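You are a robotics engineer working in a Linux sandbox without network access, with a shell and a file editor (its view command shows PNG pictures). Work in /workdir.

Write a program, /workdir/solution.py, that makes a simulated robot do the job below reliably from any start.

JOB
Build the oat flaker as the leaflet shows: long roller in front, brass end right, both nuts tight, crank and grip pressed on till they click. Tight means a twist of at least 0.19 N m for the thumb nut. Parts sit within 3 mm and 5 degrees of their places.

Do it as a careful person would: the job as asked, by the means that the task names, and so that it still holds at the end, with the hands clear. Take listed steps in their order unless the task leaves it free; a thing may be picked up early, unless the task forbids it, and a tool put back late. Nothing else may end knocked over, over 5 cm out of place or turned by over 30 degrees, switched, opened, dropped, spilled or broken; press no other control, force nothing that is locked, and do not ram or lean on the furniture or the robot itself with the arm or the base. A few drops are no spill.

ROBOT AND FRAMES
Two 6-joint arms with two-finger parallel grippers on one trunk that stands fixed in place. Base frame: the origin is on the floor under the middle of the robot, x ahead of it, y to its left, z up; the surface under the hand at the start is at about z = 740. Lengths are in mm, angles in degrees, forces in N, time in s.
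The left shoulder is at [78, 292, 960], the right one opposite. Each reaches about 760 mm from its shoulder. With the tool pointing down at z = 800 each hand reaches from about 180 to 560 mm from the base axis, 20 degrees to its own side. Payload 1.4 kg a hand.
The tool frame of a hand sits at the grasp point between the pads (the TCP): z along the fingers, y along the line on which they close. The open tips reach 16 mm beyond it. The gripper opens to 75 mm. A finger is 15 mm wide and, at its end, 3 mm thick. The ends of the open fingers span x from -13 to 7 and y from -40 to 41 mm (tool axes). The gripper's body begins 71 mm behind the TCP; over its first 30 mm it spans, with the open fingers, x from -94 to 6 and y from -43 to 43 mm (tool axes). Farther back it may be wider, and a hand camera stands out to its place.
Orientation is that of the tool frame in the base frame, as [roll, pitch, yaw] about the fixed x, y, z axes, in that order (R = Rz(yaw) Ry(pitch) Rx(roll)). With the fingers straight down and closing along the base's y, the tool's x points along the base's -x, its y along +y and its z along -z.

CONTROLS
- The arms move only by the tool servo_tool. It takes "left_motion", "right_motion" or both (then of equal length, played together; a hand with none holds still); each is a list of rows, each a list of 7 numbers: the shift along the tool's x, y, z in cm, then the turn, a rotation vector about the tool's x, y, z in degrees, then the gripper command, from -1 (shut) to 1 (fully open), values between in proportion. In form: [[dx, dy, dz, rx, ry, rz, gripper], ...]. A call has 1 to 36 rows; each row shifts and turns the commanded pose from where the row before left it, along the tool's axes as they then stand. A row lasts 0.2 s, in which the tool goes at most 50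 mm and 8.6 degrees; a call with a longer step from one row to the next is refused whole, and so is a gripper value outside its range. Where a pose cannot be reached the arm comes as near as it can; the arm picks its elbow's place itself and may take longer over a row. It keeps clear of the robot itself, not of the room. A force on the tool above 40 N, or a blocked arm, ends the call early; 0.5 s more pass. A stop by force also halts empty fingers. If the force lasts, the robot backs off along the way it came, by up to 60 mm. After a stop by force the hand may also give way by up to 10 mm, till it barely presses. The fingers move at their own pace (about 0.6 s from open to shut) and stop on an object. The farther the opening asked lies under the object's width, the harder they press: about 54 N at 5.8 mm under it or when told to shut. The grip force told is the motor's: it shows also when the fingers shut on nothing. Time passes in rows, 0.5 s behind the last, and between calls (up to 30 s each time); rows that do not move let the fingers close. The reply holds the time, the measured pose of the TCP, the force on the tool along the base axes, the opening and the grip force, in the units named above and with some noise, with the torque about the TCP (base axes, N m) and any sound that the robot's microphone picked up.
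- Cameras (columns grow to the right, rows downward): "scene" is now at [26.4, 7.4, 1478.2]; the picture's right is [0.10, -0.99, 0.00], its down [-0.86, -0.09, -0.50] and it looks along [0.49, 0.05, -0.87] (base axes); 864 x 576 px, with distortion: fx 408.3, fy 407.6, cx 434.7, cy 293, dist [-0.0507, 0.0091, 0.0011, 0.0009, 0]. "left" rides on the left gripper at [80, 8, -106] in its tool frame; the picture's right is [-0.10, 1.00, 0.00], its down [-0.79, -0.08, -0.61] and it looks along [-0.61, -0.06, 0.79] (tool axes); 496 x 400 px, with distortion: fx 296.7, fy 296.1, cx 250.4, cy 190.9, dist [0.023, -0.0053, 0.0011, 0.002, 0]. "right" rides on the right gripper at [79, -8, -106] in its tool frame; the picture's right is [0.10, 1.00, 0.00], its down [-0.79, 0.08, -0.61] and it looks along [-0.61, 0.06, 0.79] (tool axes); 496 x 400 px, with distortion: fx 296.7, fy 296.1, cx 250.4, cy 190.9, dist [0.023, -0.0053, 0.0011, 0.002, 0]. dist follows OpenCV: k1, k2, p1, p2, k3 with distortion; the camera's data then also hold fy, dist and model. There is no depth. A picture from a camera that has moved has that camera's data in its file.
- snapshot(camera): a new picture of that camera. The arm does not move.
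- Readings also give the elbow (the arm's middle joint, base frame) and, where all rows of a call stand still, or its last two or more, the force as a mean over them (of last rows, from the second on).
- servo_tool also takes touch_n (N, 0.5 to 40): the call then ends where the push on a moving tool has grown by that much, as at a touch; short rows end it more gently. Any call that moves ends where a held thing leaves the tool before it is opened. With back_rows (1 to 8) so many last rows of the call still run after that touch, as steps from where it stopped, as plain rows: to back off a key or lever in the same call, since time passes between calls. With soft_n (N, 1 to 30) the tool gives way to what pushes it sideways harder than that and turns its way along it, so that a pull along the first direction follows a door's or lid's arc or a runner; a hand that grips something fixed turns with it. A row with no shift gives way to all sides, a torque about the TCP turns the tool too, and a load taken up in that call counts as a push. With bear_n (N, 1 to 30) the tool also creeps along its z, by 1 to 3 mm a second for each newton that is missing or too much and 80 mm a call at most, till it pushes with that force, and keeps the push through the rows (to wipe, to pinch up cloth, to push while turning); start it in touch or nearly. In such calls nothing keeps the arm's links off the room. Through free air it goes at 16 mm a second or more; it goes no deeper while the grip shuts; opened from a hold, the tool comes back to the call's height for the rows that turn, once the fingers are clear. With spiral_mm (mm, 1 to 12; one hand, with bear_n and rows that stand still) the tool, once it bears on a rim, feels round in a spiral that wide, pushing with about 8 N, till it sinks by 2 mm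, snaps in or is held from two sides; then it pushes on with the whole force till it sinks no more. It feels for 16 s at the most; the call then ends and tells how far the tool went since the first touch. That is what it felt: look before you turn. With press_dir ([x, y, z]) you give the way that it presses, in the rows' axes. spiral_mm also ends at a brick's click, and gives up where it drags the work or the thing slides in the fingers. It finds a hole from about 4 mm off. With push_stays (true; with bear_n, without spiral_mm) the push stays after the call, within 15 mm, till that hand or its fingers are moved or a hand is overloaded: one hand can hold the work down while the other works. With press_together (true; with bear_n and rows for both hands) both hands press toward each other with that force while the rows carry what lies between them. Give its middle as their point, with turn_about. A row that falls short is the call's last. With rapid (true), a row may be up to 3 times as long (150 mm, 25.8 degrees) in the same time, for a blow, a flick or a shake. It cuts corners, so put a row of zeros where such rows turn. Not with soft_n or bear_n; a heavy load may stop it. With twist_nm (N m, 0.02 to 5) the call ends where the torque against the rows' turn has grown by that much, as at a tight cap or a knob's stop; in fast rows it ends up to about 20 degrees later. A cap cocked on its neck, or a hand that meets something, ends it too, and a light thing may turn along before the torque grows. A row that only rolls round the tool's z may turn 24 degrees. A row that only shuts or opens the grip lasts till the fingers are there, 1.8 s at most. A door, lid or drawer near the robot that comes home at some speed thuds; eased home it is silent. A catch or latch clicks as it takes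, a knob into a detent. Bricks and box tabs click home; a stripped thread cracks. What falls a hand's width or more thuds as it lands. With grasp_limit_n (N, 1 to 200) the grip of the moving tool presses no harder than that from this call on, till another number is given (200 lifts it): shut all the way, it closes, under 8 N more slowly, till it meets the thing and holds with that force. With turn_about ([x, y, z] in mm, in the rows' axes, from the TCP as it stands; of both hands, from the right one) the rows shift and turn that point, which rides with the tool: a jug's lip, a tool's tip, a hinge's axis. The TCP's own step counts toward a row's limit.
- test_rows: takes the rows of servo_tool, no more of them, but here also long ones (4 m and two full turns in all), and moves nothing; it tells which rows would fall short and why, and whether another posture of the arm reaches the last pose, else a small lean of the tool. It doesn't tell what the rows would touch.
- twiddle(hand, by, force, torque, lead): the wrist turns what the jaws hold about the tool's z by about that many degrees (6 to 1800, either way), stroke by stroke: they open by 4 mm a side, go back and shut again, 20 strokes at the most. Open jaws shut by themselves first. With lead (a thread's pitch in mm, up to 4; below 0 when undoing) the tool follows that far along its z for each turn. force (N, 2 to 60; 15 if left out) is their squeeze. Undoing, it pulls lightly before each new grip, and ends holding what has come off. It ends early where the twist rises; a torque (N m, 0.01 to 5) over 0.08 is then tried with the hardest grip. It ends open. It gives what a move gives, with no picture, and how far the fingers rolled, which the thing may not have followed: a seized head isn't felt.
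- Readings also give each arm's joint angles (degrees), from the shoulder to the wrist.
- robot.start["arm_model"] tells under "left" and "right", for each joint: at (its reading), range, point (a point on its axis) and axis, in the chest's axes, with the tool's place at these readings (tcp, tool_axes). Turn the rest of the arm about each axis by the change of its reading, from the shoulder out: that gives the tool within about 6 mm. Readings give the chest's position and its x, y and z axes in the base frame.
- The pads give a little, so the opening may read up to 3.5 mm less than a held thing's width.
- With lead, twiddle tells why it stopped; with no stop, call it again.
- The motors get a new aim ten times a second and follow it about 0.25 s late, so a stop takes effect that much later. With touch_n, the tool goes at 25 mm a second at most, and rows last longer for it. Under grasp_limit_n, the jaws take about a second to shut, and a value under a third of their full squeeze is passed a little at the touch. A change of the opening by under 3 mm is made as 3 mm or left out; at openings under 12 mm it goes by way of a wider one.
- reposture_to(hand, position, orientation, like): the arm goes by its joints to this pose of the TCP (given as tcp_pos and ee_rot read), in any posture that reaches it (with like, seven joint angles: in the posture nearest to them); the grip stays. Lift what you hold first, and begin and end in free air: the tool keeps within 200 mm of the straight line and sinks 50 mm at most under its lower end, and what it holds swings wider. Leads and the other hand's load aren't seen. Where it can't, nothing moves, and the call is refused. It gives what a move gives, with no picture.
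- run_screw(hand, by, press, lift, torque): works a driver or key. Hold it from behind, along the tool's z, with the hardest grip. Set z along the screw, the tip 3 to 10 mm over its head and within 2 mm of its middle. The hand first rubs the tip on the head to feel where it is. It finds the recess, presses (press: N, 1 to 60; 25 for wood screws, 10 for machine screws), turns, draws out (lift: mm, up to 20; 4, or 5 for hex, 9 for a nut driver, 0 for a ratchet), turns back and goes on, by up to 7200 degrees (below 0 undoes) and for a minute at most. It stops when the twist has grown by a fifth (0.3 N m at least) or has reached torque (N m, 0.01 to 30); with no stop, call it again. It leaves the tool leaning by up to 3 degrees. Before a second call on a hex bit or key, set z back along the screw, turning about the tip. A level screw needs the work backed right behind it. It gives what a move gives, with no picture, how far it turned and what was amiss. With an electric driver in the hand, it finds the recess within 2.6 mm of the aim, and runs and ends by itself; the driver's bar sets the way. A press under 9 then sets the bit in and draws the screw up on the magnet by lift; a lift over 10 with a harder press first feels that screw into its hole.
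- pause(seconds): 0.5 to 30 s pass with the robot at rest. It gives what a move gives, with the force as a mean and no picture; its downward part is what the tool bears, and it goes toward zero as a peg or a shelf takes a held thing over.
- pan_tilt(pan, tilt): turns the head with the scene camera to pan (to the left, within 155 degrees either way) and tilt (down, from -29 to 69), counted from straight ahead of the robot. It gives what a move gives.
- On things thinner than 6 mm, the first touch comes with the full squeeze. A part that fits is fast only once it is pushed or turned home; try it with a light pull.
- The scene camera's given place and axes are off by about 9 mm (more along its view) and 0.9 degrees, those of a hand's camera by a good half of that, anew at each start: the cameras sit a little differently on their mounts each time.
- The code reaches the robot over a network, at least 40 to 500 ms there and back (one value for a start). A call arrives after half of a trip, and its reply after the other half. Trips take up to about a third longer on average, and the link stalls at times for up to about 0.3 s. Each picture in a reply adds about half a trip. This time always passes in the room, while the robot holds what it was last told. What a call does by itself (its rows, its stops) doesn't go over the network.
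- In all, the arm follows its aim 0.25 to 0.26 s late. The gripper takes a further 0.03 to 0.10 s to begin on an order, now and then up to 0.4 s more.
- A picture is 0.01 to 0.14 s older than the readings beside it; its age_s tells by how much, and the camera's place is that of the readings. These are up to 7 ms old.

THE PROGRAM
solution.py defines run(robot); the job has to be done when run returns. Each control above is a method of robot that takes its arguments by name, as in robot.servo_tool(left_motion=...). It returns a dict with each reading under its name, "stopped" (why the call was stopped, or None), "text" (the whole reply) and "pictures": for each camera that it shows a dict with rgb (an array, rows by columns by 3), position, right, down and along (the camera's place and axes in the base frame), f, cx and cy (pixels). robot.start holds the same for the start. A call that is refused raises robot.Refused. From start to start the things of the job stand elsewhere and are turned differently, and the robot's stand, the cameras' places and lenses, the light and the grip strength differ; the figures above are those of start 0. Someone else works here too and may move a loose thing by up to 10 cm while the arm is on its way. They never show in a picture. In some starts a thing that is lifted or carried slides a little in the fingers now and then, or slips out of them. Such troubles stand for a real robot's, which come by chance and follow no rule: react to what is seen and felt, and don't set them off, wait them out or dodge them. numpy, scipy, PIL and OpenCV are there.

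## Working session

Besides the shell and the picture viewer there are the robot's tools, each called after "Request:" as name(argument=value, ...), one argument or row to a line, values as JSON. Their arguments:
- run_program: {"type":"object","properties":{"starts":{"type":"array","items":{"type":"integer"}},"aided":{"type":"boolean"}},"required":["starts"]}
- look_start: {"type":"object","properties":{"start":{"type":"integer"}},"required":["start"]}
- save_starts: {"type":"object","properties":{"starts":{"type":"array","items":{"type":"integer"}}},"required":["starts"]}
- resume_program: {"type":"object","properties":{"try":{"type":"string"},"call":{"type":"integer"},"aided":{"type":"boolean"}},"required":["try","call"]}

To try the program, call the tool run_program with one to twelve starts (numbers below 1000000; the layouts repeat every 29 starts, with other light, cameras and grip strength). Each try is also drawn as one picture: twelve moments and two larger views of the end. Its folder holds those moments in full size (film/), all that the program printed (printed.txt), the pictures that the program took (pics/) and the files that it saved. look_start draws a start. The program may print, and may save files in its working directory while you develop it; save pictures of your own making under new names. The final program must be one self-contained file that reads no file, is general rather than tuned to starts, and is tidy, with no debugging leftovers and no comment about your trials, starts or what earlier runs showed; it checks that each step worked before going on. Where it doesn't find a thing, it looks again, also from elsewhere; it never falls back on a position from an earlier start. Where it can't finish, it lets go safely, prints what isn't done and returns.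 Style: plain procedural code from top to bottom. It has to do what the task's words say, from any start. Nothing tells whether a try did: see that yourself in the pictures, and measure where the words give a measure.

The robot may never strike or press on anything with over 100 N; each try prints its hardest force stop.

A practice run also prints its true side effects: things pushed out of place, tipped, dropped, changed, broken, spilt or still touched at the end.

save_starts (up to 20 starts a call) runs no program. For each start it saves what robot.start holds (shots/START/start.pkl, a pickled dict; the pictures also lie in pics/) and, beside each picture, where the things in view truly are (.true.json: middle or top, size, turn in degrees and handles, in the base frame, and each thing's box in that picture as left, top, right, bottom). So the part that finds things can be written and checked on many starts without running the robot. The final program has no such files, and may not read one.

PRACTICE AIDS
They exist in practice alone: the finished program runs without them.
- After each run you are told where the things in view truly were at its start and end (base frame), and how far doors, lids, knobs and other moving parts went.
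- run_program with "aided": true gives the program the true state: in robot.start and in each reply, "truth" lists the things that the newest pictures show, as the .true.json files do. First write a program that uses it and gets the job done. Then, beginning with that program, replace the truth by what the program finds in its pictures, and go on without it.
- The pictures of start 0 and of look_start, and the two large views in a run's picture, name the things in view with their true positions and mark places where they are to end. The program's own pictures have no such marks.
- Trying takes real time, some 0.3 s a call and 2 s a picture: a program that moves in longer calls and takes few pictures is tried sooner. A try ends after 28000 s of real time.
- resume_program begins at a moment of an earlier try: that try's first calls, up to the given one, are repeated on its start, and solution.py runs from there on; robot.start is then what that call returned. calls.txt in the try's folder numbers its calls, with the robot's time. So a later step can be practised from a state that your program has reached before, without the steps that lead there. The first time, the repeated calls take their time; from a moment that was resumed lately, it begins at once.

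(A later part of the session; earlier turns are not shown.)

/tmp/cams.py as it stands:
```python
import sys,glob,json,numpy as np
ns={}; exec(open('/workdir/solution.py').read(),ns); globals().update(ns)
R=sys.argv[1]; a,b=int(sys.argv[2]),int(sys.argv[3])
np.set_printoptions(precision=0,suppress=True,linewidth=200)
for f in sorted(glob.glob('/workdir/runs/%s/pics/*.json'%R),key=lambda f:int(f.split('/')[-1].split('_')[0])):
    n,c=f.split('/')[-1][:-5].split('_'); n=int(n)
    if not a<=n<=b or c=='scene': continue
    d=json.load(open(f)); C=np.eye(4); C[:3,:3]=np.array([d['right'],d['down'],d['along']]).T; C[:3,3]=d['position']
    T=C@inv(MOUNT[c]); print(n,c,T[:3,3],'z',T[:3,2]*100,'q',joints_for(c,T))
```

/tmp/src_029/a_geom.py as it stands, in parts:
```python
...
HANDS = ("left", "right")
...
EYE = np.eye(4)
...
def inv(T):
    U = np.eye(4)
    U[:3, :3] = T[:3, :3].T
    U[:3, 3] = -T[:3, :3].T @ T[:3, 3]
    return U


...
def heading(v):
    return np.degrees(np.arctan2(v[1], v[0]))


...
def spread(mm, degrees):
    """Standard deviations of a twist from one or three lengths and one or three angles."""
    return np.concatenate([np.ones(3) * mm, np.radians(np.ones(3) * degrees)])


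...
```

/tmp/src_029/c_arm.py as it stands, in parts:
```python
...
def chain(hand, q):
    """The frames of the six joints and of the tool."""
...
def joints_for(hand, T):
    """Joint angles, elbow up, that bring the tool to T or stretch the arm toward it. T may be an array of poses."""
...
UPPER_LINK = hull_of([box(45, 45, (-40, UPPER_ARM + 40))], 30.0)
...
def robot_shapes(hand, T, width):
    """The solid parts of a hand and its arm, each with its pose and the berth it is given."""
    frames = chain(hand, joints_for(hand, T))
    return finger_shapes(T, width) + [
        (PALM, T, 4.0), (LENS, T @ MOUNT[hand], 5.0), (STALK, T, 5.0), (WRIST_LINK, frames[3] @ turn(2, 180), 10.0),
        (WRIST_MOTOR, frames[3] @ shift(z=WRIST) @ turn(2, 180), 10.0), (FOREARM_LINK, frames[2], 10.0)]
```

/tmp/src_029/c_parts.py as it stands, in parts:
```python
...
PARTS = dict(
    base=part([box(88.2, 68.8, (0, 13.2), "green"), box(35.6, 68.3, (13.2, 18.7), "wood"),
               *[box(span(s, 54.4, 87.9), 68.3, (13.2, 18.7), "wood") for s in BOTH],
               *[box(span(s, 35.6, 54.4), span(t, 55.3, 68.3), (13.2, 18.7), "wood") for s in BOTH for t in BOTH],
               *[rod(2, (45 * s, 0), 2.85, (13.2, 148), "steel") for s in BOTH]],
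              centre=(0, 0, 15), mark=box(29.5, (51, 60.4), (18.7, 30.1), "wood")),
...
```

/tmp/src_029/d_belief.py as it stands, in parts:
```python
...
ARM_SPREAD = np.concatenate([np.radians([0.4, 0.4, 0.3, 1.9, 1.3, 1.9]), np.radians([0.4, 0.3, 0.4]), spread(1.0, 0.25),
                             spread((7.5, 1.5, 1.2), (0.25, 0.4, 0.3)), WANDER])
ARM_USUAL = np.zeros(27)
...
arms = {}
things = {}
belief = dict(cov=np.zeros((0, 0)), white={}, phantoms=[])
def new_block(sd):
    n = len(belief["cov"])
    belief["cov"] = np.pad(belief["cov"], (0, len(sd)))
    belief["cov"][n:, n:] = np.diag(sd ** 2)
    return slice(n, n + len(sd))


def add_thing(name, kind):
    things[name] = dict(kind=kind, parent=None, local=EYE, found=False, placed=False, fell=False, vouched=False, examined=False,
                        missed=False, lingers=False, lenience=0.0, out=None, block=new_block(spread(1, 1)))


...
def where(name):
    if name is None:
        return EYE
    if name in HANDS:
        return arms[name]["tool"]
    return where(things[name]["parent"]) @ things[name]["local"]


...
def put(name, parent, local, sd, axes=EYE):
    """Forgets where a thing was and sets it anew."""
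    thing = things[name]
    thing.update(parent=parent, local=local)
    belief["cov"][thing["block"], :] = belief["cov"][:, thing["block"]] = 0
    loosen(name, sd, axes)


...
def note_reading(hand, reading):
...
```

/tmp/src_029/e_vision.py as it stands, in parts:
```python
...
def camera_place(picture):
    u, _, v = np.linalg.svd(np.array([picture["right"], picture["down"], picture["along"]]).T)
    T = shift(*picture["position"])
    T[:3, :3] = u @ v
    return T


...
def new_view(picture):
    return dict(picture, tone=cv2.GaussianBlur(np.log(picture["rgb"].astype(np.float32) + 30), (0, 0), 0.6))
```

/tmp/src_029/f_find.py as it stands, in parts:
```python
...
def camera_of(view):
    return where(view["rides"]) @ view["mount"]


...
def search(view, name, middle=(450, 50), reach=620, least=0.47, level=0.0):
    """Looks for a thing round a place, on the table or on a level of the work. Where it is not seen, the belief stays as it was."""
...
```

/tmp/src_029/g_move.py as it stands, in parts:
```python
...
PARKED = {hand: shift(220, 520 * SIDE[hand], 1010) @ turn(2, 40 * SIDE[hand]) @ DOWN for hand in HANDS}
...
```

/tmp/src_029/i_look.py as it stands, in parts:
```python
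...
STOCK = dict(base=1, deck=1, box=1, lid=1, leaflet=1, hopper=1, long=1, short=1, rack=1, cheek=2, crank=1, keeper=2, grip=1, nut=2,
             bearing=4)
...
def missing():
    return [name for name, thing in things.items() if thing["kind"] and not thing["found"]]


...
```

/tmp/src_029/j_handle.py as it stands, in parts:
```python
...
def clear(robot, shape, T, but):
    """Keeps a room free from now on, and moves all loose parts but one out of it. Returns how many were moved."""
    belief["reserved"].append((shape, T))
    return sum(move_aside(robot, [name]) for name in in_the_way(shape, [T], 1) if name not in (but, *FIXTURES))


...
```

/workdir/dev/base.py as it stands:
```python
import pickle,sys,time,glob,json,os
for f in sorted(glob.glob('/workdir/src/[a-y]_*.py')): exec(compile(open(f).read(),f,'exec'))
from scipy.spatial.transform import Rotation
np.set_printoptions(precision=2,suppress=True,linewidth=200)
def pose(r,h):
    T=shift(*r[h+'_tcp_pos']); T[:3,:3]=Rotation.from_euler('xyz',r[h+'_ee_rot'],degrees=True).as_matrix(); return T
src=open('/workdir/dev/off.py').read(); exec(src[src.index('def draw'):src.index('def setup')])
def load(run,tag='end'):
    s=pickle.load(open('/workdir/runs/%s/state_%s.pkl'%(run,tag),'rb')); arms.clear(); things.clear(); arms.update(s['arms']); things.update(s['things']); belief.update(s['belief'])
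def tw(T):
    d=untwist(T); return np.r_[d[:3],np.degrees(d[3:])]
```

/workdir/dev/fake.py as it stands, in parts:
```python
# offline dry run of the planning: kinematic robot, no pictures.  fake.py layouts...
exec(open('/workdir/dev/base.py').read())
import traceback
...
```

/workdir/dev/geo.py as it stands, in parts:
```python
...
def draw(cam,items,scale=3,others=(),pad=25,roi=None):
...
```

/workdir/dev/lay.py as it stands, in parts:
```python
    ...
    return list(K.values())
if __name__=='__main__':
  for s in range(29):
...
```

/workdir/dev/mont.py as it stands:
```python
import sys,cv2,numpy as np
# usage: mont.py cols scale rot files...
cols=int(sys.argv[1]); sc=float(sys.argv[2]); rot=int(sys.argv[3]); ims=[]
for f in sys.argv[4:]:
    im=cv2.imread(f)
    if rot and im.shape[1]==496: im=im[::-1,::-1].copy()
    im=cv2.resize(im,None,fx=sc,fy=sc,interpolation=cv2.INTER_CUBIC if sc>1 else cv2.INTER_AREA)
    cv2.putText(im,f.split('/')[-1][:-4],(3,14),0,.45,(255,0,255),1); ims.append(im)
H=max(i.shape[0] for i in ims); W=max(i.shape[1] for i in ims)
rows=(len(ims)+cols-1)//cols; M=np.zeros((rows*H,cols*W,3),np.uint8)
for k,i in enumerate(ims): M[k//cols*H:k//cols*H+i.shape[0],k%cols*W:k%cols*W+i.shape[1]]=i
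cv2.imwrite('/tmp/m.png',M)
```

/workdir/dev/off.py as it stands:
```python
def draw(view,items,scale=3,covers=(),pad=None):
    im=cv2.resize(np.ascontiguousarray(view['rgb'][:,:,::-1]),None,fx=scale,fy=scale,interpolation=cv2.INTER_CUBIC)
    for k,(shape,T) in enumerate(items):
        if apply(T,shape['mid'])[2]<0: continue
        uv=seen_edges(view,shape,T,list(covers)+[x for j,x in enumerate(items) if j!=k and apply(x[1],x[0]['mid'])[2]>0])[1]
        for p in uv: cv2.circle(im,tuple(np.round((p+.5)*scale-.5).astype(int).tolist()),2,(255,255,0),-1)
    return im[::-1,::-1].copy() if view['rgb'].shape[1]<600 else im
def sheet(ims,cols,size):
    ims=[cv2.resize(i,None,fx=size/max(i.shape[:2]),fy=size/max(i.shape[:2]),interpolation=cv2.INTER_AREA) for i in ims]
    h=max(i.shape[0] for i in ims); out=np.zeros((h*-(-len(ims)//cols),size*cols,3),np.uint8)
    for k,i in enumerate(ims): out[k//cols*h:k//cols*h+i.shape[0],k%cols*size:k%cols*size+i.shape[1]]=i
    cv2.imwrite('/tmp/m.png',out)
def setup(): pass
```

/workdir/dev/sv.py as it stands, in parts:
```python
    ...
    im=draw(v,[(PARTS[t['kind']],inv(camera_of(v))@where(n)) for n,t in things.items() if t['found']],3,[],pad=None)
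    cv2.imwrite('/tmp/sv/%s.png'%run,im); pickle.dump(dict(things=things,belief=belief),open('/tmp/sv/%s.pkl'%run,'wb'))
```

```bash
cd /workdir && sed -n 215,300p src/f_find.py; cat src/d_belief.py | sed -n 1,158p
```

```text
        same = judged(view, name, covers, nearest_alike(shape, camera_of(view) @ fit["pose"], where(name)))
        if same["quality"] > fit["quality"] - 0.04 and same["strain"] < 22:
            take_fit(same, same["slope"])
            return fit
    lay(name, T)
    take_fit(fit, fit["slope"])
    thing.update(found=True, examined=False)
    turn_about(view, name, 0.0)
    return fit


def shown(view, name):
    """How many pixels of a thing's edges ought to show in a picture."""
    return seen_edges(view, PARTS[things[name]["kind"]], inv(camera_of(view)) @ where(name), covers_for(view, name))[3].sum()


def track(view, name, mover, sd, axes, *others):
    """Fits a thing after `mover`, which it is or rides on, may have shifted by about `sd` or, rarely, by much more.
    `others` are further poses that the mover may have come to, each with its doubt."""
    cov, local, covers, fit, best = belief["cov"], things[mover]["local"], covers_for(view, name), None, 0.0
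    for start, doubt in ((local, sd), (local, 6 * sd), *others):
        things[mover]["local"], belief["cov"] = start, cov.copy()
        loosen(mover, doubt, axes)
        other = dict(judged(view, name, covers), start=start, cov=belief["cov"])
        if not fit or other["trust"] > max(best + 0.04 + 20 / (other["length"] + 1), 0.47):
            fit = other
        best = max(best, other["trust"])
    things[mover]["local"], belief["cov"] = fit["start"], fit["cov"]
    if fit["trust"] > 0.42:
        take_fit(fit, fit["slope"])
    return fit["trust"] > 0.42


def members_of(root):
    return [name for name, thing in things.items() if thing["found"] and root_of(name) == root]


def track_loose(view, root, scale=1, but=None):
    """Fits a thing that stands on the table and may have been nudged, with all that is built on it."""
    members = [name for name in members_of(root) if name != but]
    plainest = max((name for name in members if name == root or things[name]["placed"]), key=lambda name: shown(view, name))
    seen = track(view, plainest, root, scale * ON_TABLE, upright(where(root), PARTS[things[root]["kind"]]["centre"]))
    merits = confirm(view, set(members) - {plainest})
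    return seen or max(merits.values(), default=0) > 0.5


def confirm(view, names, least=0.45):
    """Fits the named things that show well enough, the plainest first. Returns the merit of each."""
    sizes = {name: shown(view, name) for name in names if things[name]["found"]}
    merits = {}
    for name in sorted(sizes, key=sizes.get, reverse=True):
        if sizes[name] > 70:
            fit = judged(view, name, covers_for(view, name))
            merits[name] = fit["merit"]
            if fit["merit"] > least:
                take_fit(fit, fit["slope"])
    return merits


def tie_in(view):
    """Finds a camera's pose from all things in its picture at once, while that pose is still in much doubt."""
    back = inv(camera_of(view))
    sizes = {name: shown(view, name) for name, thing in things.items() if thing["found"] and name != "leaflet"}
    plainest = max(sizes, key=sizes.get)
    shape, rows = PARTS[things[plainest]["kind"]], []
    for name in sizes:
        own, T = PARTS[things[name]["kind"]], inv(where(plainest)) @ where(name)
        edge = own["edge"][seen_edges(view, own, back @ where(name), covers_for(view, name))[0]]
        rows.append(np.c_[apply(T, edge[:, :3]), edge[:, 3:6] @ T[:3, :3].T, np.zeros((len(edge), 7)), edge[:, 13]])
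    whole, T = dict(edge=np.vstack(rows), mid=np.zeros(3), radius=0), back @ where(plainest)
    slope = relative(plainest, view["rides"])[1]
    doubt = slope @ belief["cov"] @ slope.T
    starts = [T] + guesses(view, whole, T, doubt, view["shades"], 8) + guesses(view, shape, T, doubt, view["shades"], 8)
    fits = [fit_edges(view, whole, start, T, doubt, view["shades"], (8, 5, 3, 2)) for start in starts]
    best = max(fits, key=lambda fit: fit["quality"] - 0.002 * fit.get("strain", 0))
    if best["quality"] > 0.6:
        learn(slope, untwist(inv(T) @ best["pose"]), np.diag(spread(1.5, 0.5) ** 2))
        confirm(view, sizes, 0.52)
    return best["quality"] > 0.6


# ------------------------------------------------------------------ what is known, and how well
# One Kalman filter holds the errors of both arms, the place of the scene camera and the pose of every thing.
# An arm's errors: six joint offsets, the sag of three joints, twists at the tool and at the foot, and a
# twist that changes as the arm moves.

WANDER = spread(0.6, 0.15)
ARM_SPREAD = np.concatenate([np.radians([0.4, 0.4, 0.3, 1.9, 1.3, 1.9]), np.radians([0.4, 0.3, 0.4]), spread(1.0, 0.25),
                             spread((7.5, 1.5, 1.2), (0.25, 0.4, 0.3)), WANDER])
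ARM_USUAL = np.zeros(27)
ARM_USUAL[[1, 3, 17, 19]] = np.radians(0.9), np.radians(-0.5), 1.3, np.radians(-1.0)

arms = {}
things = {}
belief = dict(cov=np.zeros((0, 0)), white={}, phantoms=[])


def new_block(sd):
    n = len(belief["cov"])
    belief["cov"] = np.pad(belief["cov"], (0, len(sd)))
    belief["cov"][n:, n:] = np.diag(sd ** 2)
    return slice(n, n + len(sd))


def add_thing(name, kind):
    things[name] = dict(kind=kind, parent=None, local=EYE, found=False, placed=False, fell=False, vouched=False, examined=False,
                        missed=False, lingers=False, lenience=0.0, out=None, block=new_block(spread(1, 1)))


def true_pose(hand, reading):
    """Where the tool really is for a reading, and how that depends on the arm's errors."""
    error = arms[hand]["error"]
    q = joints_for(hand, reading)
    frames = chain(hand, q)
    out = np.array([np.cos(np.radians(q[0])), np.sin(np.radians(q[0])), 0]) / 1000
    weight = apply(reading, (-35, 0, -110))
    load = np.array([(weight - frames[j][:3, 3]) @ out for j in (1, 2, 3)]) * (1.6, 1.6, 1.0)
    load[0] += (frames[2][:3, 3] - frames[1][:3, 3]) @ out
    bent = chain(hand, q + np.degrees(error[:6] + np.r_[0, error[6:9] * load, 0, 0]))
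    foot = shoulder(hand)
    tool = bent[-1] @ inv(frames[-1]) @ reading @ twist(error[9:15] + error[21:])
    back = inv(tool)
    joints = np.array([adjoint(back @ F)[:, 3 + axis] for F, axis in zip(bent, JOINT_AXES)]).T
    slope = np.hstack([joints, joints[:, 1:4] * load, np.eye(6), adjoint(back @ foot), np.eye(6)])
    return foot @ twist(error[15:21]) @ inv(foot) @ tool, slope


def reading_for(hand, goal):
    reading = goal
    for _ in range(4):
        reading = reading @ inv(true_pose(hand, reading)[0]) @ goal
    return reading


def estimate(name):
    """The pose of a thing or a hand, and how it depends on all that is estimated."""
    slope = np.zeros((6, len(belief["cov"])))
    if name is None:
        return EYE, slope
    if name in HANDS:
        T, slope[:, arms[name]["block"]] = true_pose(name, arms[name]["reading"])
        return T, slope
    thing = things[name]
    T, slope = estimate(thing["parent"])
    slope = adjoint(inv(thing["local"])) @ slope
    slope[:, thing["block"]] += np.eye(6)
    return T @ thing["local"], slope


def where(name):
    if name is None:
        return EYE
    if name in HANDS:
        return arms[name]["tool"]
    return where(things[name]["parent"]) @ things[name]["local"]


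def relative(name, to):
    """The pose of one thing in another's frame, and its slope."""
    (A, slope_a), (B, slope_b) = estimate(to), estimate(name)
    T = inv(A) @ B
    return T, slope_b - adjoint(inv(T)) @ slope_a


def loosen(name, sd, axes=EYE):
    """Adds doubt to a thing's pose; `axes` is the frame of `sd` within the thing."""
    block = things[name]["block"]
    belief["cov"][block, block] += adjoint(axes) @ np.diag(sd ** 2) @ adjoint(axes).T


def put(name, parent, local, sd, axes=EYE):
    """Forgets where a thing was and sets it anew."""
    thing = things[name]
    thing.update(parent=parent, local=local)
    belief["cov"][thing["block"], :] = belief["cov"][:, thing["block"]] = 0
    loosen(name, sd, axes)


def upright(T, point):
    """The frame at a point within T that has the room's axes."""
    return inv(T) @ shift(*apply(T, point))


def attach(name, parent):
    """Lets a thing ride on another parent from now on."""
    local, slope = relative(name, parent)
    change = np.eye(len(belief["cov"]))
    change[things[name]["block"]] = slope
    belief["cov"] = change @ belief["cov"] @ change.T
    things[name].update(parent=parent, local=local)


def regauge(name, T):
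    """Takes T, in which a thing looks the same, for its pose."""
    thing, cov = things[name], belief["cov"]
    change = inv(where(name)) @ T
    cov[thing["block"], :] = adjoint(inv(change)) @ cov[thing["block"], :]
    cov[:, thing["block"]] = cov[:, thing["block"]] @ adjoint(inv(change)).T
    thing["local"] = thing["local"] @ change


def root_of(name):
    parent = things[name]["parent"]
    return root_of(parent) if parent in things else name


def learn(slope, miss, noise):
    """The filter's update for a measurement that misses what was expected by `miss`."""
    cov = belief["cov"]
    gain = np.linalg.solve(slope @ cov @ slope.T + noise, slope @ cov).T
    step = gain @ miss
    cov = cov - gain @ slope @ cov
    belief["cov"] = (cov + cov.T) / 2
    for hand, arm in arms.items():
        arm["error"] = arm["error"] + step[arm["block"]]
        arm["tool"] = true_pose(hand, arm["reading"])[0]
    for thing in things.values():
        thing["local"] = thing["local"] @ twist(step[thing["block"]])


def expect(name, local, sd, axes=EYE):
    """Learns that a thing has about this pose on its parent; `axes` is the frame of `sd` within the thing."""
    T, slope = relative(name, things[name]["parent"])
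    back = adjoint(inv(axes))
    learn(back @ slope, back @ untwist(inv(T) @ local), np.diag(sd ** 2))


def note_reading(hand, reading):
    arm = arms[hand]
    kept = np.exp(-np.abs(joints_for(hand, reading) - joints_for(hand, arm["reading"])).max() / 40)
    wander = slice(arm["block"].stop - 6, arm["block"].stop)
    arm["error"][-6:] *= kept
    belief["cov"][wander, :] *= kept
    belief["cov"][:, wander] *= kept
    belief["cov"][wander, wander] += (1 - kept ** 2) * np.diag(WANDER ** 2)
    arm["reading"] = reading
    arm["tool"] = true_pose(hand, reading)[0]
```

```bash
cd /workdir && export OMP_NUM_THREADS=1 OPENBLAS_NUM_THREADS=1 && cat dev/lay.py | head -30; python3 -c "
import json;print({k:v for k,v in json.load(open('runs/029_start244/pics/531_scene.json')).items()})"; ls runs/029_start244/pics | sort -n | head -14 | tr '\n' ' '; cat > dev/sv2.py <<'E'
# sv2.py RUN... : first scene search offline for final-build runs
exec(open('/workdir/dev/base.py').read())
def pics(run,cam=''): return sorted((f for f in glob.glob('/workdir/runs/%s/pics/*%s.json'%(run,cam)) if '/000' not in f),key=lambda f:int(f.split('/')[-1].split('_')[0]))
def load(js):
    c=json.load(open(js)); return new_view(dict(c,rgb=cv2.imread(js[:-4]+'png')[:,:,::-1].copy()))
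def scene_view(js):
    v=dict(load(js),rides='scene',mount=EYE,shades=[])
    for hand in HANDS:
        T=PARKED[hand]; links=robot_shapes(hand,T,75)+[(UPPER_LINK,chain(hand,joints_for(hand,T))[1],0)]
        v['shades']+=[(shape,inv(camera_of(v))@U) for shape,U,_ in links]
    return v
def scene_of(run):
    arms.clear(); things.clear(); belief.update(cov=np.zeros((0,0)),white={},phantoms=[],reserved=[],clicked=False)
    for h in HANDS:
        arms[h]=dict(error=ARM_USUAL.copy(),block=new_block(ARM_SPREAD),reading=PARKED[h],aim=PARKED[h],opening=75.,width=75.,holds=None,span=0.,exit=None,shunned=[],trail=np.zeros(6)); note_reading(h,PARKED[h])
    add_thing('scene',None)
    for kind,count in STOCK.items():
        for k in range(count): add_thing(kind if count==1 else '%s %d'%(kind,k+1),kind)
    js=pics(run,'scene')[1]
    put('scene',None,camera_place(json.load(open(js))),spread((9,9,12),1.0))
    return scene_view(js)
if __name__=='__main__':
  for run in sys.argv[1:]:
    v=scene_of(run); t0=time.time(); out=[]
    for n in missing()[:int(os.environ.get('N',99))]:
        f=search(v,n,least=dict(base=0.35, leaflet=0.2).get(n, 0.47))
        out.append('%s%s'%(n[:3],'%d'%(100*f['rank']) if f else '--'))
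    print(run[-3:],'%.0fs'%(time.time()-t0),' '.join(out),*[(n,where(n)[:2,3].round().tolist(),round(heading(where(n)[:3,0]))) for n in ('hopper','long','short','rack')],flush=True)
    os.makedirs('/tmp/sv',exist_ok=True)
    im=draw(v,[(PARTS[t['kind']],inv(camera_of(v))@where(n)) for n,t in things.items() if t['found']],2,[],pad=None)
    cv2.imwrite('/tmp/sv/%s.png'%run,im); pickle.dump(dict(arms=arms,things=things,belief=belief),open('/tmp/sv/%s.pkl'%run,'wb'))
E
python3 dev/sv2.py 029_start244 & python3 dev/sv2.py 029_start239; wait
```

```text
import json,glob,numpy as np
def layout(s):
    K={}
    for f in glob.glob('/workdir/shots/%d/pics/*.true.json'%s):
        d=json.load(open(f)); d=d if isinstance(d,list) else d.get('things',d)
        for x in d: K.setdefault((x['name'],round(x['centre'][0]/5),round(x['centre'][1]/5)),x)
    return list(K.values())
if __name__=='__main__':
  for s in range(29):
    L=layout(s); out=[]
    for x in L:
        c=x['centre']; sd=1 if c[1]>0 else -1; v=np.array([c[0]-60,c[1]-300*sd]); d=np.hypot(*v)
        rel=(x['yaw']-np.degrees(np.arctan2(v[1],v[0]))+90)%180-90
        if x['name']=='flaker base': b='base(%d,%d,%d)'%(c[0],c[1],x['yaw'])
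        elif d>545: out.append('%s %d/%d'%(x['name'].split()[-1][:4],d,rel))
    print(s,len(L),b,' | '.join(sorted(out)))
{'position': [26.8, 6.4, 1478.6], 'right': [0.0867, -0.9962, 0.0], 'down': [-0.8621, -0.075, -0.5012], 'along': [0.4993, 0.0435, -0.8653], 'f': 473.3, 'cx': 434.7, 'cy': 293.0, 'fy': 472.5, 'dist': [-0.0507, 0.0091, 0.0011, 0.0009, 0], 'model': 'radial', 'age_s': 0.094}
000_left.json 000_left.png 000_right.json 000_right.png 000_scene.json 000_scene.png 005_scene.json 005_scene.png 006_scene.json 006_scene.png 009_left.json 009_left.png 012_left.json 012_left.png Traceback (most recent call last):
  File "/workdir/dev/sv2.py", line 26, in <module>
    f=search(v,n,least=dict(base=0.35, leaflet=0.2).get(n, 0.47))
  File "/workdir/src/f_find.py", line 222, in search
    turn_about(view, name, 0.0)
    ~~~~~~~~~~^^^^^^^^^^^^^^^^^
  File "/workdir/src/f_find.py", line 185, in turn_about
    log("MARK", name, "%.2f %.2f" % tuple(scores))
    ^^^
NameError: name 'log' is not defined
Traceback (most recent call last):
  File "/workdir/dev/sv2.py", line 26, in <module>
    f=search(v,n,least=dict(base=0.35, leaflet=0.2).get(n, 0.47))
  File "/workdir/src/f_find.py", line 222, in search
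    turn_about(view, name, 0.0)
    ~~~~~~~~~~^^^^^^^^^^^^^^^^^
  File "/workdir/src/f_find.py", line 185, in turn_about
    log("MARK", name, "%.2f %.2f" % tuple(scores))
    ^^^
NameError: name 'log' is not defined
```

```bash
cd /workdir && export OMP_NUM_THREADS=1 OPENBLAS_NUM_THREADS=1 && sed -i '2a log=lambda *a:None' dev/sv2.py && (python3 dev/sv2.py 029_start244 & python3 dev/sv2.py 029_start239; wait); python3 dev/mont.py 1 0.85 0 /tmp/sv/029_start244.png /tmp/sv/029_start239.png
```

```text
239 21s bas70 dec84 box80 lid72 lea65 hop65 lon74 sho67 rac64 che69 che68 cra82 kee78 kee77 gri87 nut88 nut87 bea68 bea66 bea66 bea66 ('hopper', [804.0, -291.0], 43) ('long', [352.0, 346.0], -87) ('short', [423.0, 352.0], 94) ('rack', [386.0, 350.0], 95)
244 27s bas78 dec90 box84 lid81 lea59 hop70 lon80 sho71 rac-- che80 che83 cra88 kee85 kee83 gri87 nut77 nut74 bea73 bea71 bea70 bea68 ('hopper', [781.0, -205.0], 149) ('long', [391.0, 364.0], -91) ('short', [461.0, 363.0], 88) ('rack', [0.0, 0.0], 0)
```

View /tmp/m.png

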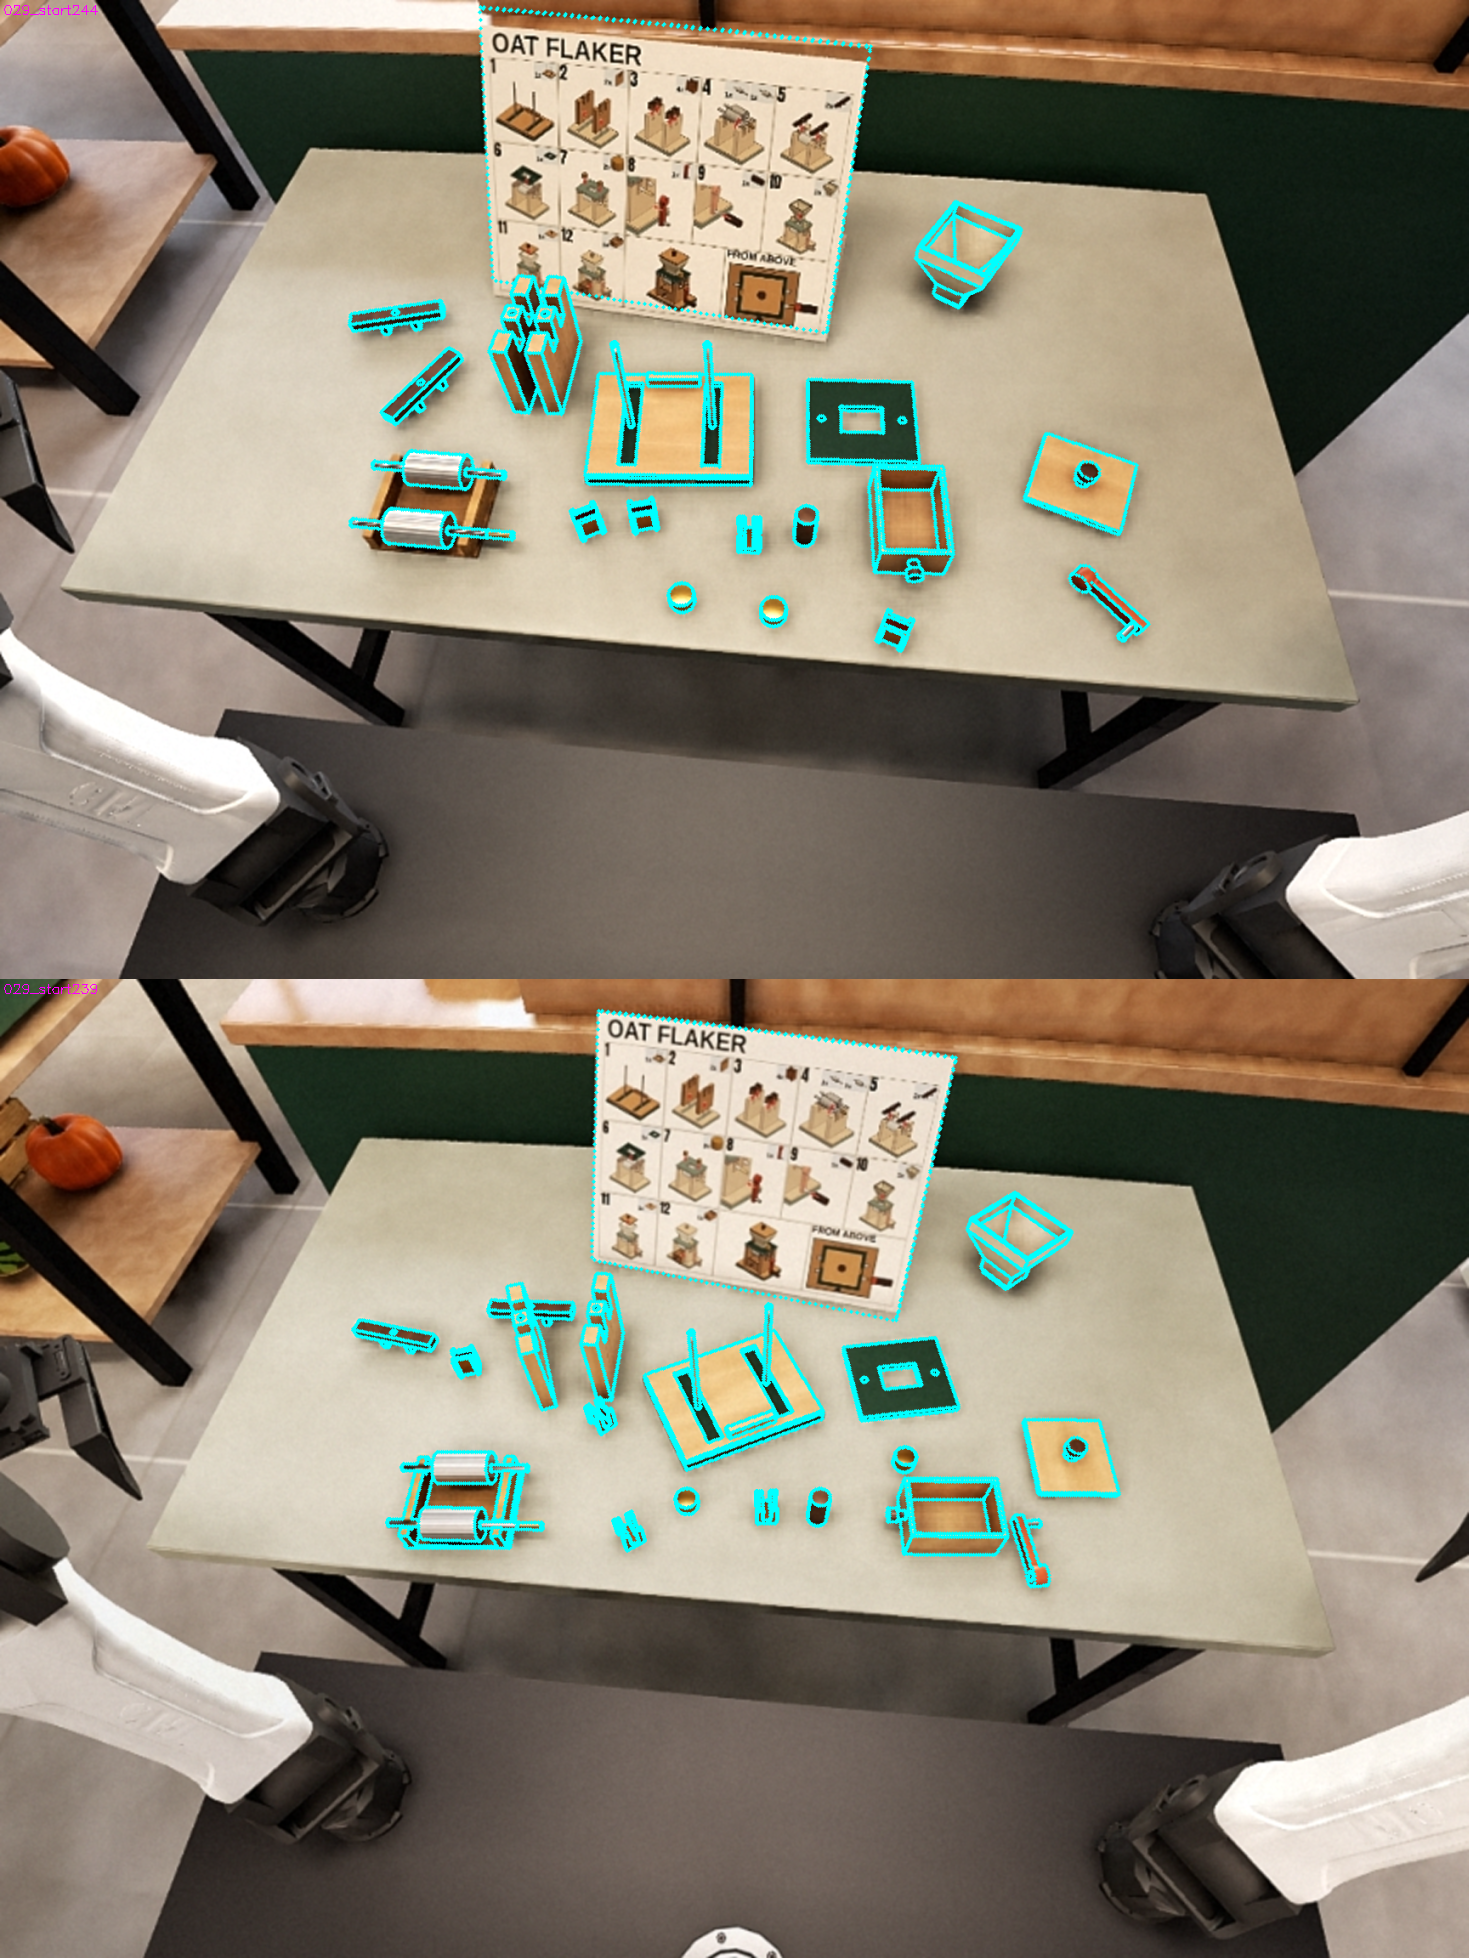

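```bash
cd /workdir && export OMP_NUM_THREADS=1 OPENBLAS_NUM_THREADS=1 && (python3 dev/sv2.py $(ls runs | grep "^02[6789]_") > /tmp/sv_all.txt 2>&1 &) ; python3 /tmp/cams.py 029_start239 1030 1400 | head -110
```

```text
1031 right [ 241. -159.  873.] z [   6.    6. -100.] q [ 38.   1. 115.  60.  -1.  -3.]
1034 left [298. 108. 914.] z [  -0.   -1. -100.] q [-38.  18.  85.  77.   1.  -0.]
1037 right [ 255. -382.  888.] z [-17.   3. -98.] q [-20.  10. 104.  76.   2.  -7.]
1039 right [ 271. -164.  888.] z [-15.  -9. -99.] q [33. 18. 94. 78. -0. -4.]
1042 left [271. 160. 897.] z [-21.  13. -97.] q [-33.  22.  88.  84.   1.  -1.]
1044 left [250. 336. 890.] z [-28.  -4. -96.] q [ 10.  12. 104.  80.  -1.   0.]
1046 left [231. 472. 869.] z [  -3.    0. -100.] q [ 44.  10. 107.  65.  -1.   1.]
1049 right [ 448. -381.  872.] z [   8.   -3. -100.] q [-11.  36.  68.  71.   1.  -6.]
1051 right [ 461. -168.  870.] z [   9.    3. -100.] q [19. 42. 59. 75. -0. -4.]
1054 left [480. 196. 869.] z [  -1.   -0. -100.] q [-16.  50.  45.  86.   0.  27.]
1056 left [441. 338. 865.] z [  -2.    1. -100.] q [ 6. 39. 65. 77. -0.  0.]
1058 left [448. 498. 871.] z [  -1.    1. -100.] q [27. 52. 40. 88. -1. -0.]
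1061 right [ 299. -232.  839.] z [ 16.  32. -93.] q [ 15.  -5. 129.  41. -15. -65.]
1063 right [ 388. -100.  917.] z [  9.   7. -99.] q [ 36.  25.  74.  74.  -0. -51.]
1065 right [ 266. -122.  883.] z [   7.    6. -100.] q [ 37.   8. 105.  62.   0.  26.]
1066 right [ 266. -122.  883.] z [   7.    6. -100.] q [ 37.   8. 105.  62.   0.  26.]
1068 right [ 269. -166.  909.] z [  9.   5. -99.] q [ 33.   1. 106.  67.   0.  -2.]
1072 right [ 255. -128.  883.] z [   7.    6. -100.] q [ 42.   6. 106.  62.   0.  -2.]
1073 right [ 255. -128.  883.] z [   7.    6. -100.] q [ 42.   6. 107.  62.   0.  -2.]
1075 right [ 242. -140.  909.] z [  8.   7. -99.] q [ 42.  -0. 107.  68.   0.  -2.]
1079 right [ 296. -302.  850.] z [ 12. -30. -95.] q [  2.  -5. 126.  53.  18.  81.]
1080 right [ 296. -302.  850.] z [ 12. -30. -95.] q [  2.  -5. 126.  53.  18.  81.]
1082 right [ 248. -416.  917.] z [-16.   4. -99.] q [-28.   9.  98.  82.   2.  -9.]
1086 right [ 249. -418.  889.] z [-15.   4. -99.] q [-29.  11. 102.  75.   2.  -9.]
1089 left [294. 109. 908.] z [  -2.    0. -100.] q [-39.  19.  85.  77.   1.  -1.]
1092 right [ 252. -386.  888.] z [-16.   3. -99.] q [-21.   9. 105.  75.   2.  -9.]
1094 right [ 267. -167.  887.] z [-13.  -9. -99.] q [34. 16. 96. 77.  0. -3.]
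1097 left [268. 161. 893.] z [-22.  14. -96.] q [-33.  22.  89.  84.   0.  -1.]
1099 left [250. 334. 890.] z [-27.  -4. -96.] q [ 10.  12. 104.  80.  -0.   0.]
1101 left [231. 473. 868.] z [  -2.    0. -100.] q [ 44.  10. 107.  64.  -1.   1.]
1104 right [ 446. -384.  874.] z [ 10.  -3. -99.] q [-11.  34.  69.  70.   1.  -7.]
1106 right [ 459. -164.  871.] z [ 10.   3. -99.] q [19. 41. 59. 74.  0. -4.]
1109 left [479. 197. 869.] z [  -1.   -0. -100.] q [-16.  50.  45.  86.   0.  27.]
1111 left [442. 338. 866.] z [  -2.    1. -100.] q [ 5. 39. 64. 78. -0. -0.]
1113 left [447. 499. 871.] z [  -1.    1. -100.] q [27. 52. 40. 88. -1. -0.]
1116 right [ 219. -474.  870.] z [   6.   -7. -100.] q [-38.  -3. 119.  58.   1. -59.]
1118 right [ 390. -102.  913.] z [  9.   6. -99.] q [ 36.  26.  74.  74.   0. -51.]
1120 right [ 235. -445.  870.] z [   7.   -6. -100.] q [-29.  -5. 121.  58.   1. -58.]
1122 right [ 303. -221.  871.] z [   9.    4. -100.] q [ 26.   2. 114.  58.   0. -51.]
1125 left [213. 114. 869.] z [  -1.   -0. -100.] q [-42.   5. 112.  64.   1. -50.]
1127 left [242. 262. 867.] z [  -1.    1. -100.] q [ -2.  -7. 124.  64.  -0. -51.]
1130 left [289. 436. 869.] z [  -2.    1. -100.] q [ 37.  11. 105.  65.  -1. -46.]
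1133 right [ 472. -450.  873.] z [  9.  -4. -99.] q [-15.  41.  60.  74.   1. -51.]
1135 right [ 514. -216.  872.] z [ 10.   2. -99.] q [ 15.  47.  49.  78.   0. -49.]
1138 left [478. 195. 868.] z [  -1.   -0. -100.] q [-17.  50.  46.  85.   0.  27.]
1140 left [464. 269. 865.] z [  -2.    0. -100.] q [ -0.  41.  61.  79.  -0. -46.]
1142 left [492. 445. 870.] z [  -1.    1. -100.] q [ 22.  54.  36.  90.  -1. -45.]
1145 right [ 257. -340.  873.] z [   8.   -3. -100.] q [-19.  -8. 123.  60.   0.  40.]
1148 left [377. 150. 907.] z [  -2.    0. -100.] q [-30.  26.  76.  79.   0.  47.]
1151 right [ 253. -307.  872.] z [   8.   -2. -100.] q [-11. -10. 125.  60.   0.  42.]
1153 right [ 214. -112.  875.] z [   7.    7. -100.] q [ 43.  -0. 115.  59.  -0.  47.]
1156 left [297. 216. 867.] z [  -1.    0. -100.] q [-26.   8. 109.  64.   0.  45.]
1158 left [233. 394. 869.] z [  -2.    1. -100.] q [ 18.  -4. 121.  64.  -1.  49.]
1160 left [210. 539. 871.] z [  -2.    1. -100.] q [ 51.  13. 102.  65.  -1.  48.]
1163 right [ 474. -313.  874.] z [   9.   -1. -100.] q [-6. 37. 66. 72.  0. 39.]
1165 right [ 448. -130.  876.] z [ 10.   4. -99.] q [22. 40. 59. 75. -0. 19.]
1168 left [502. 210. 868.] z [  -1.    0. -100.] q [-15.  53.  39.  88.   0.  43.]
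1170 left [465. 402. 864.] z [  -2.    1. -100.] q [10. 44. 56. 81. -0. 44.]
1172 left [415. 580. 830.] z [ 29.  -7. -95.] q [39. 42. 67. 61. 14. 51.]
1176 right [ 451. -195.  886.] z [   9.    2. -100.] q [16. 36. 63. 75.  0. -4.]
1178 right [ 545. -228.  840.] z [  3.  80. -59.] q [-10.  70.  37.  84. -53.  65.]
1180 right [ 437. -198.  909.] z [  10.    3. -100.] q [16. 32. 65. 77.  0. -4.]
1184 right [ 538. -232.  846.] z [  3.  81. -59.] q [-11.  68.  41.  83. -53.  65.]
1187 right [ 559. -216.  832.] z [  3.  81. -58.] q [ -9.  75.  30.  85. -54.  68.]
1196 right [ 479. -247.  826.] z [  5.  62. -78.] q [-11.  48.  73.  64. -38.  69.]
1199 right [ 488. -230.  815.] z [ -1.  63. -77.] q [ -9.  55.  65.  69. -39.  66.]
1204 right [ 491. -216.  821.] z [ -1.  64. -77.] q [ -7.  54.  65.  68. -39.  68.]
1206 right [ 432.   25. 1014.] z [  9.  55. -83.] q [ 38.  34.  42.  78. -22. -51.]
1209 right [435.  27. 982.] z [  7.  55. -83.] q [ 37.  35.  48.  73. -23. -52.]
1211 right [436.  27. 986.] z [  7.  55. -83.] q [ 37.  35.  47.  73. -23. -52.]
1213 right [435.  27. 986.] z [  8.  55. -83.] q [ 37.  35.  47.  73. -23. -51.]
1215 right [434.  28. 989.] z [  7.  55. -83.] q [ 37.  34.  46.  74. -23. -52.]
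1219 right [435.  26. 976.] z [  8.  55. -83.] q [ 37.  33.  51.  70. -23. -51.]
1222 right [ 435.    2. 1016.] z [  8.  56. -83.] q [ 35.  31.  45.  79. -24. -54.]
1226 right [ 481. -313.  823.] z [ 37. -40. -84.] q [ 4. 28. 96. 34. 25. 52.]
1229 right [ 487. -322.  803.] z [ 36. -41. -84.] q [ 2. 31. 95. 31. 25. 50.]
1234 right [ 493. -336.  807.] z [ 36. -41. -84.] q [ 0. 32. 93. 32. 25. 48.]
1236 right [ 383.   26. 1036.] z [ 50.  30. -81.] q [47. 20. 59. 66. 10. 12.]
1239 right [ 382.   27. 1014.] z [ 49.  31. -81.] q [47. 19. 64. 62.  9. 13.]
1241 right [ 383.   28. 1014.] z [ 50.  30. -81.] q [48. 20. 64. 62.  9. 13.]
1245 right [ 384.   29. 1004.] z [ 50.  31. -81.] q [48. 19. 67. 59.  9. 13.]
1248 right [ 365.   19. 1043.] z [ 50.  32. -81.] q [49. 15. 63. 66. 10. 14.]
1252 right [ 444. -463.  851.] z [ 24. -27. -93.] q [-22.  28.  86.  47.   9.  32.]
1255 right [ 442. -465.  822.] z [ 21. -27. -94.] q [-23.  31.  87.  44.  10.  31.]
1260 right [ 444. -472.  822.] z [ 21. -27. -94.] q [-23.  32.  86.  44.  10.  31.]
1263 right [215.  43. 827.] z [  7.  34. -94.] q [ 67.  22. 101.  37.  -4. -25.]
1264 right [215.  43. 827.] z [  7.  34. -94.] q [ 67.  22. 101.  37.  -4. -25.]
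1266 right [210.  46. 828.] z [  5.  35. -93.] q [ 67.  22. 101.  37.  -6. -25.]
1269 right [230.  42. 830.] z [  5.  35. -94.] q [ 64.  23.  99.  39.  -6. -28.]
1271 right [228.  43. 829.] z [  5.  35. -93.] q [ 64.  23.  99.  38.  -6. -28.]
1277 right [281.  41. 828.] z [  6.  34. -94.] q [ 57.  28.  92.  42.  -8. -35.]
1281 right [279.  26. 865.] z [  6.  34. -94.] q [ 57.  22.  91.  49.  -8. -35.]
1285 left [244.  16. 805.] z [   5.   -1. -100.] q [-62.  31.  92.  54.  -2.  29.]
1291 left [246.  16. 848.] z [ 10.   0. -99.] q [-63.  27.  89.  62.  -5.  28.]
```

```bash
cd /workdir && export OMP_NUM_THREADS=1 OPENBLAS_NUM_THREADS=1 && python3 /tmp/cams.py 029_start239 985 1031; cd runs/029_start239/pics; ls | grep "scene.png" | sort -n | awk -F_ '$1>985' | tr '\n' ' '
```

```text
989 right [ 776. -247.  878.] z [ 71.  67. -20.] q [ -5.  80.  18.  10. -47. -22.]
991 right [ 575. -204.  816.] z [ 12.  -8. -99.] q [ 8. 59. 40. 75.  6. 92.]
997 right [ 582. -192.  885.] z [ 13.  -6. -99.] q [ 8. 61. 20. 92.  5. 93.]
999 right [ 496. -240.  835.] z [  5.  62. -78.] q [-10.  50.  68.  66. -39.  71.]
1004 right [ 451. -195.  884.] z [   9.    2. -100.] q [15. 37. 63. 75.  0. -4.]
1005 right [ 451. -195.  884.] z [   9.    2. -100.] q [15. 37. 63. 75.  0. -4.]
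1007 right [ 555. -237.  831.] z [  5.  63. -78.] q [ -9.  65.  40.  78. -39.  73.]
1013 right [ 449. -195.  880.] z [   9.    2. -100.] q [16. 37. 65. 74.  0. -4.]
1014 right [ 449. -195.  880.] z [   9.    2. -100.] q [16. 37. 65. 74.  0. -4.]
1016 right [ 545. -225.  846.] z [  4.  81. -59.] q [-10.  69.  38.  83. -53.  66.]
1018 right [ 435. -202.  909.] z [   8.    3. -100.] q [15. 32. 65. 78. -0. -4.]
1023 right [ 254. -147.  884.] z [   6.    6. -100.] q [ 38.   4. 109.  63.  -0.  -2.]
1024 right [ 254. -147.  884.] z [   6.    6. -100.] q [ 38.   4. 109.  63.  -0.  -2.]
1026 right [ 240. -157.  911.] z [   7.    6. -100.] q [ 39.  -2. 108.  69.  -0.  -2.]
1031 right [ 241. -159.  873.] z [   6.    6. -100.] q [ 38.   1. 115.  60.  -1.  -3.]
1002_scene.png 1011_scene.png 1021_scene.png 1029_scene.png 1070_scene.png 1077_scene.png 1084_scene.png 1174_scene.png 1182_scene.png 1194_scene.png 1224_scene.png 1250_scene.png 
```

```bash
cd /workdir/runs/029_start239/pics && python3 /workdir/dev/mont.py 4 0.9 1 989_right.png 991_right.png 997_right.png 999_right.png 1004_right.png 1007_right.png 1016_right.png 1023_right.png 1079_right.png 1187_right.png 1196_right.png 1199_right.png
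```

```text
(no output)
```

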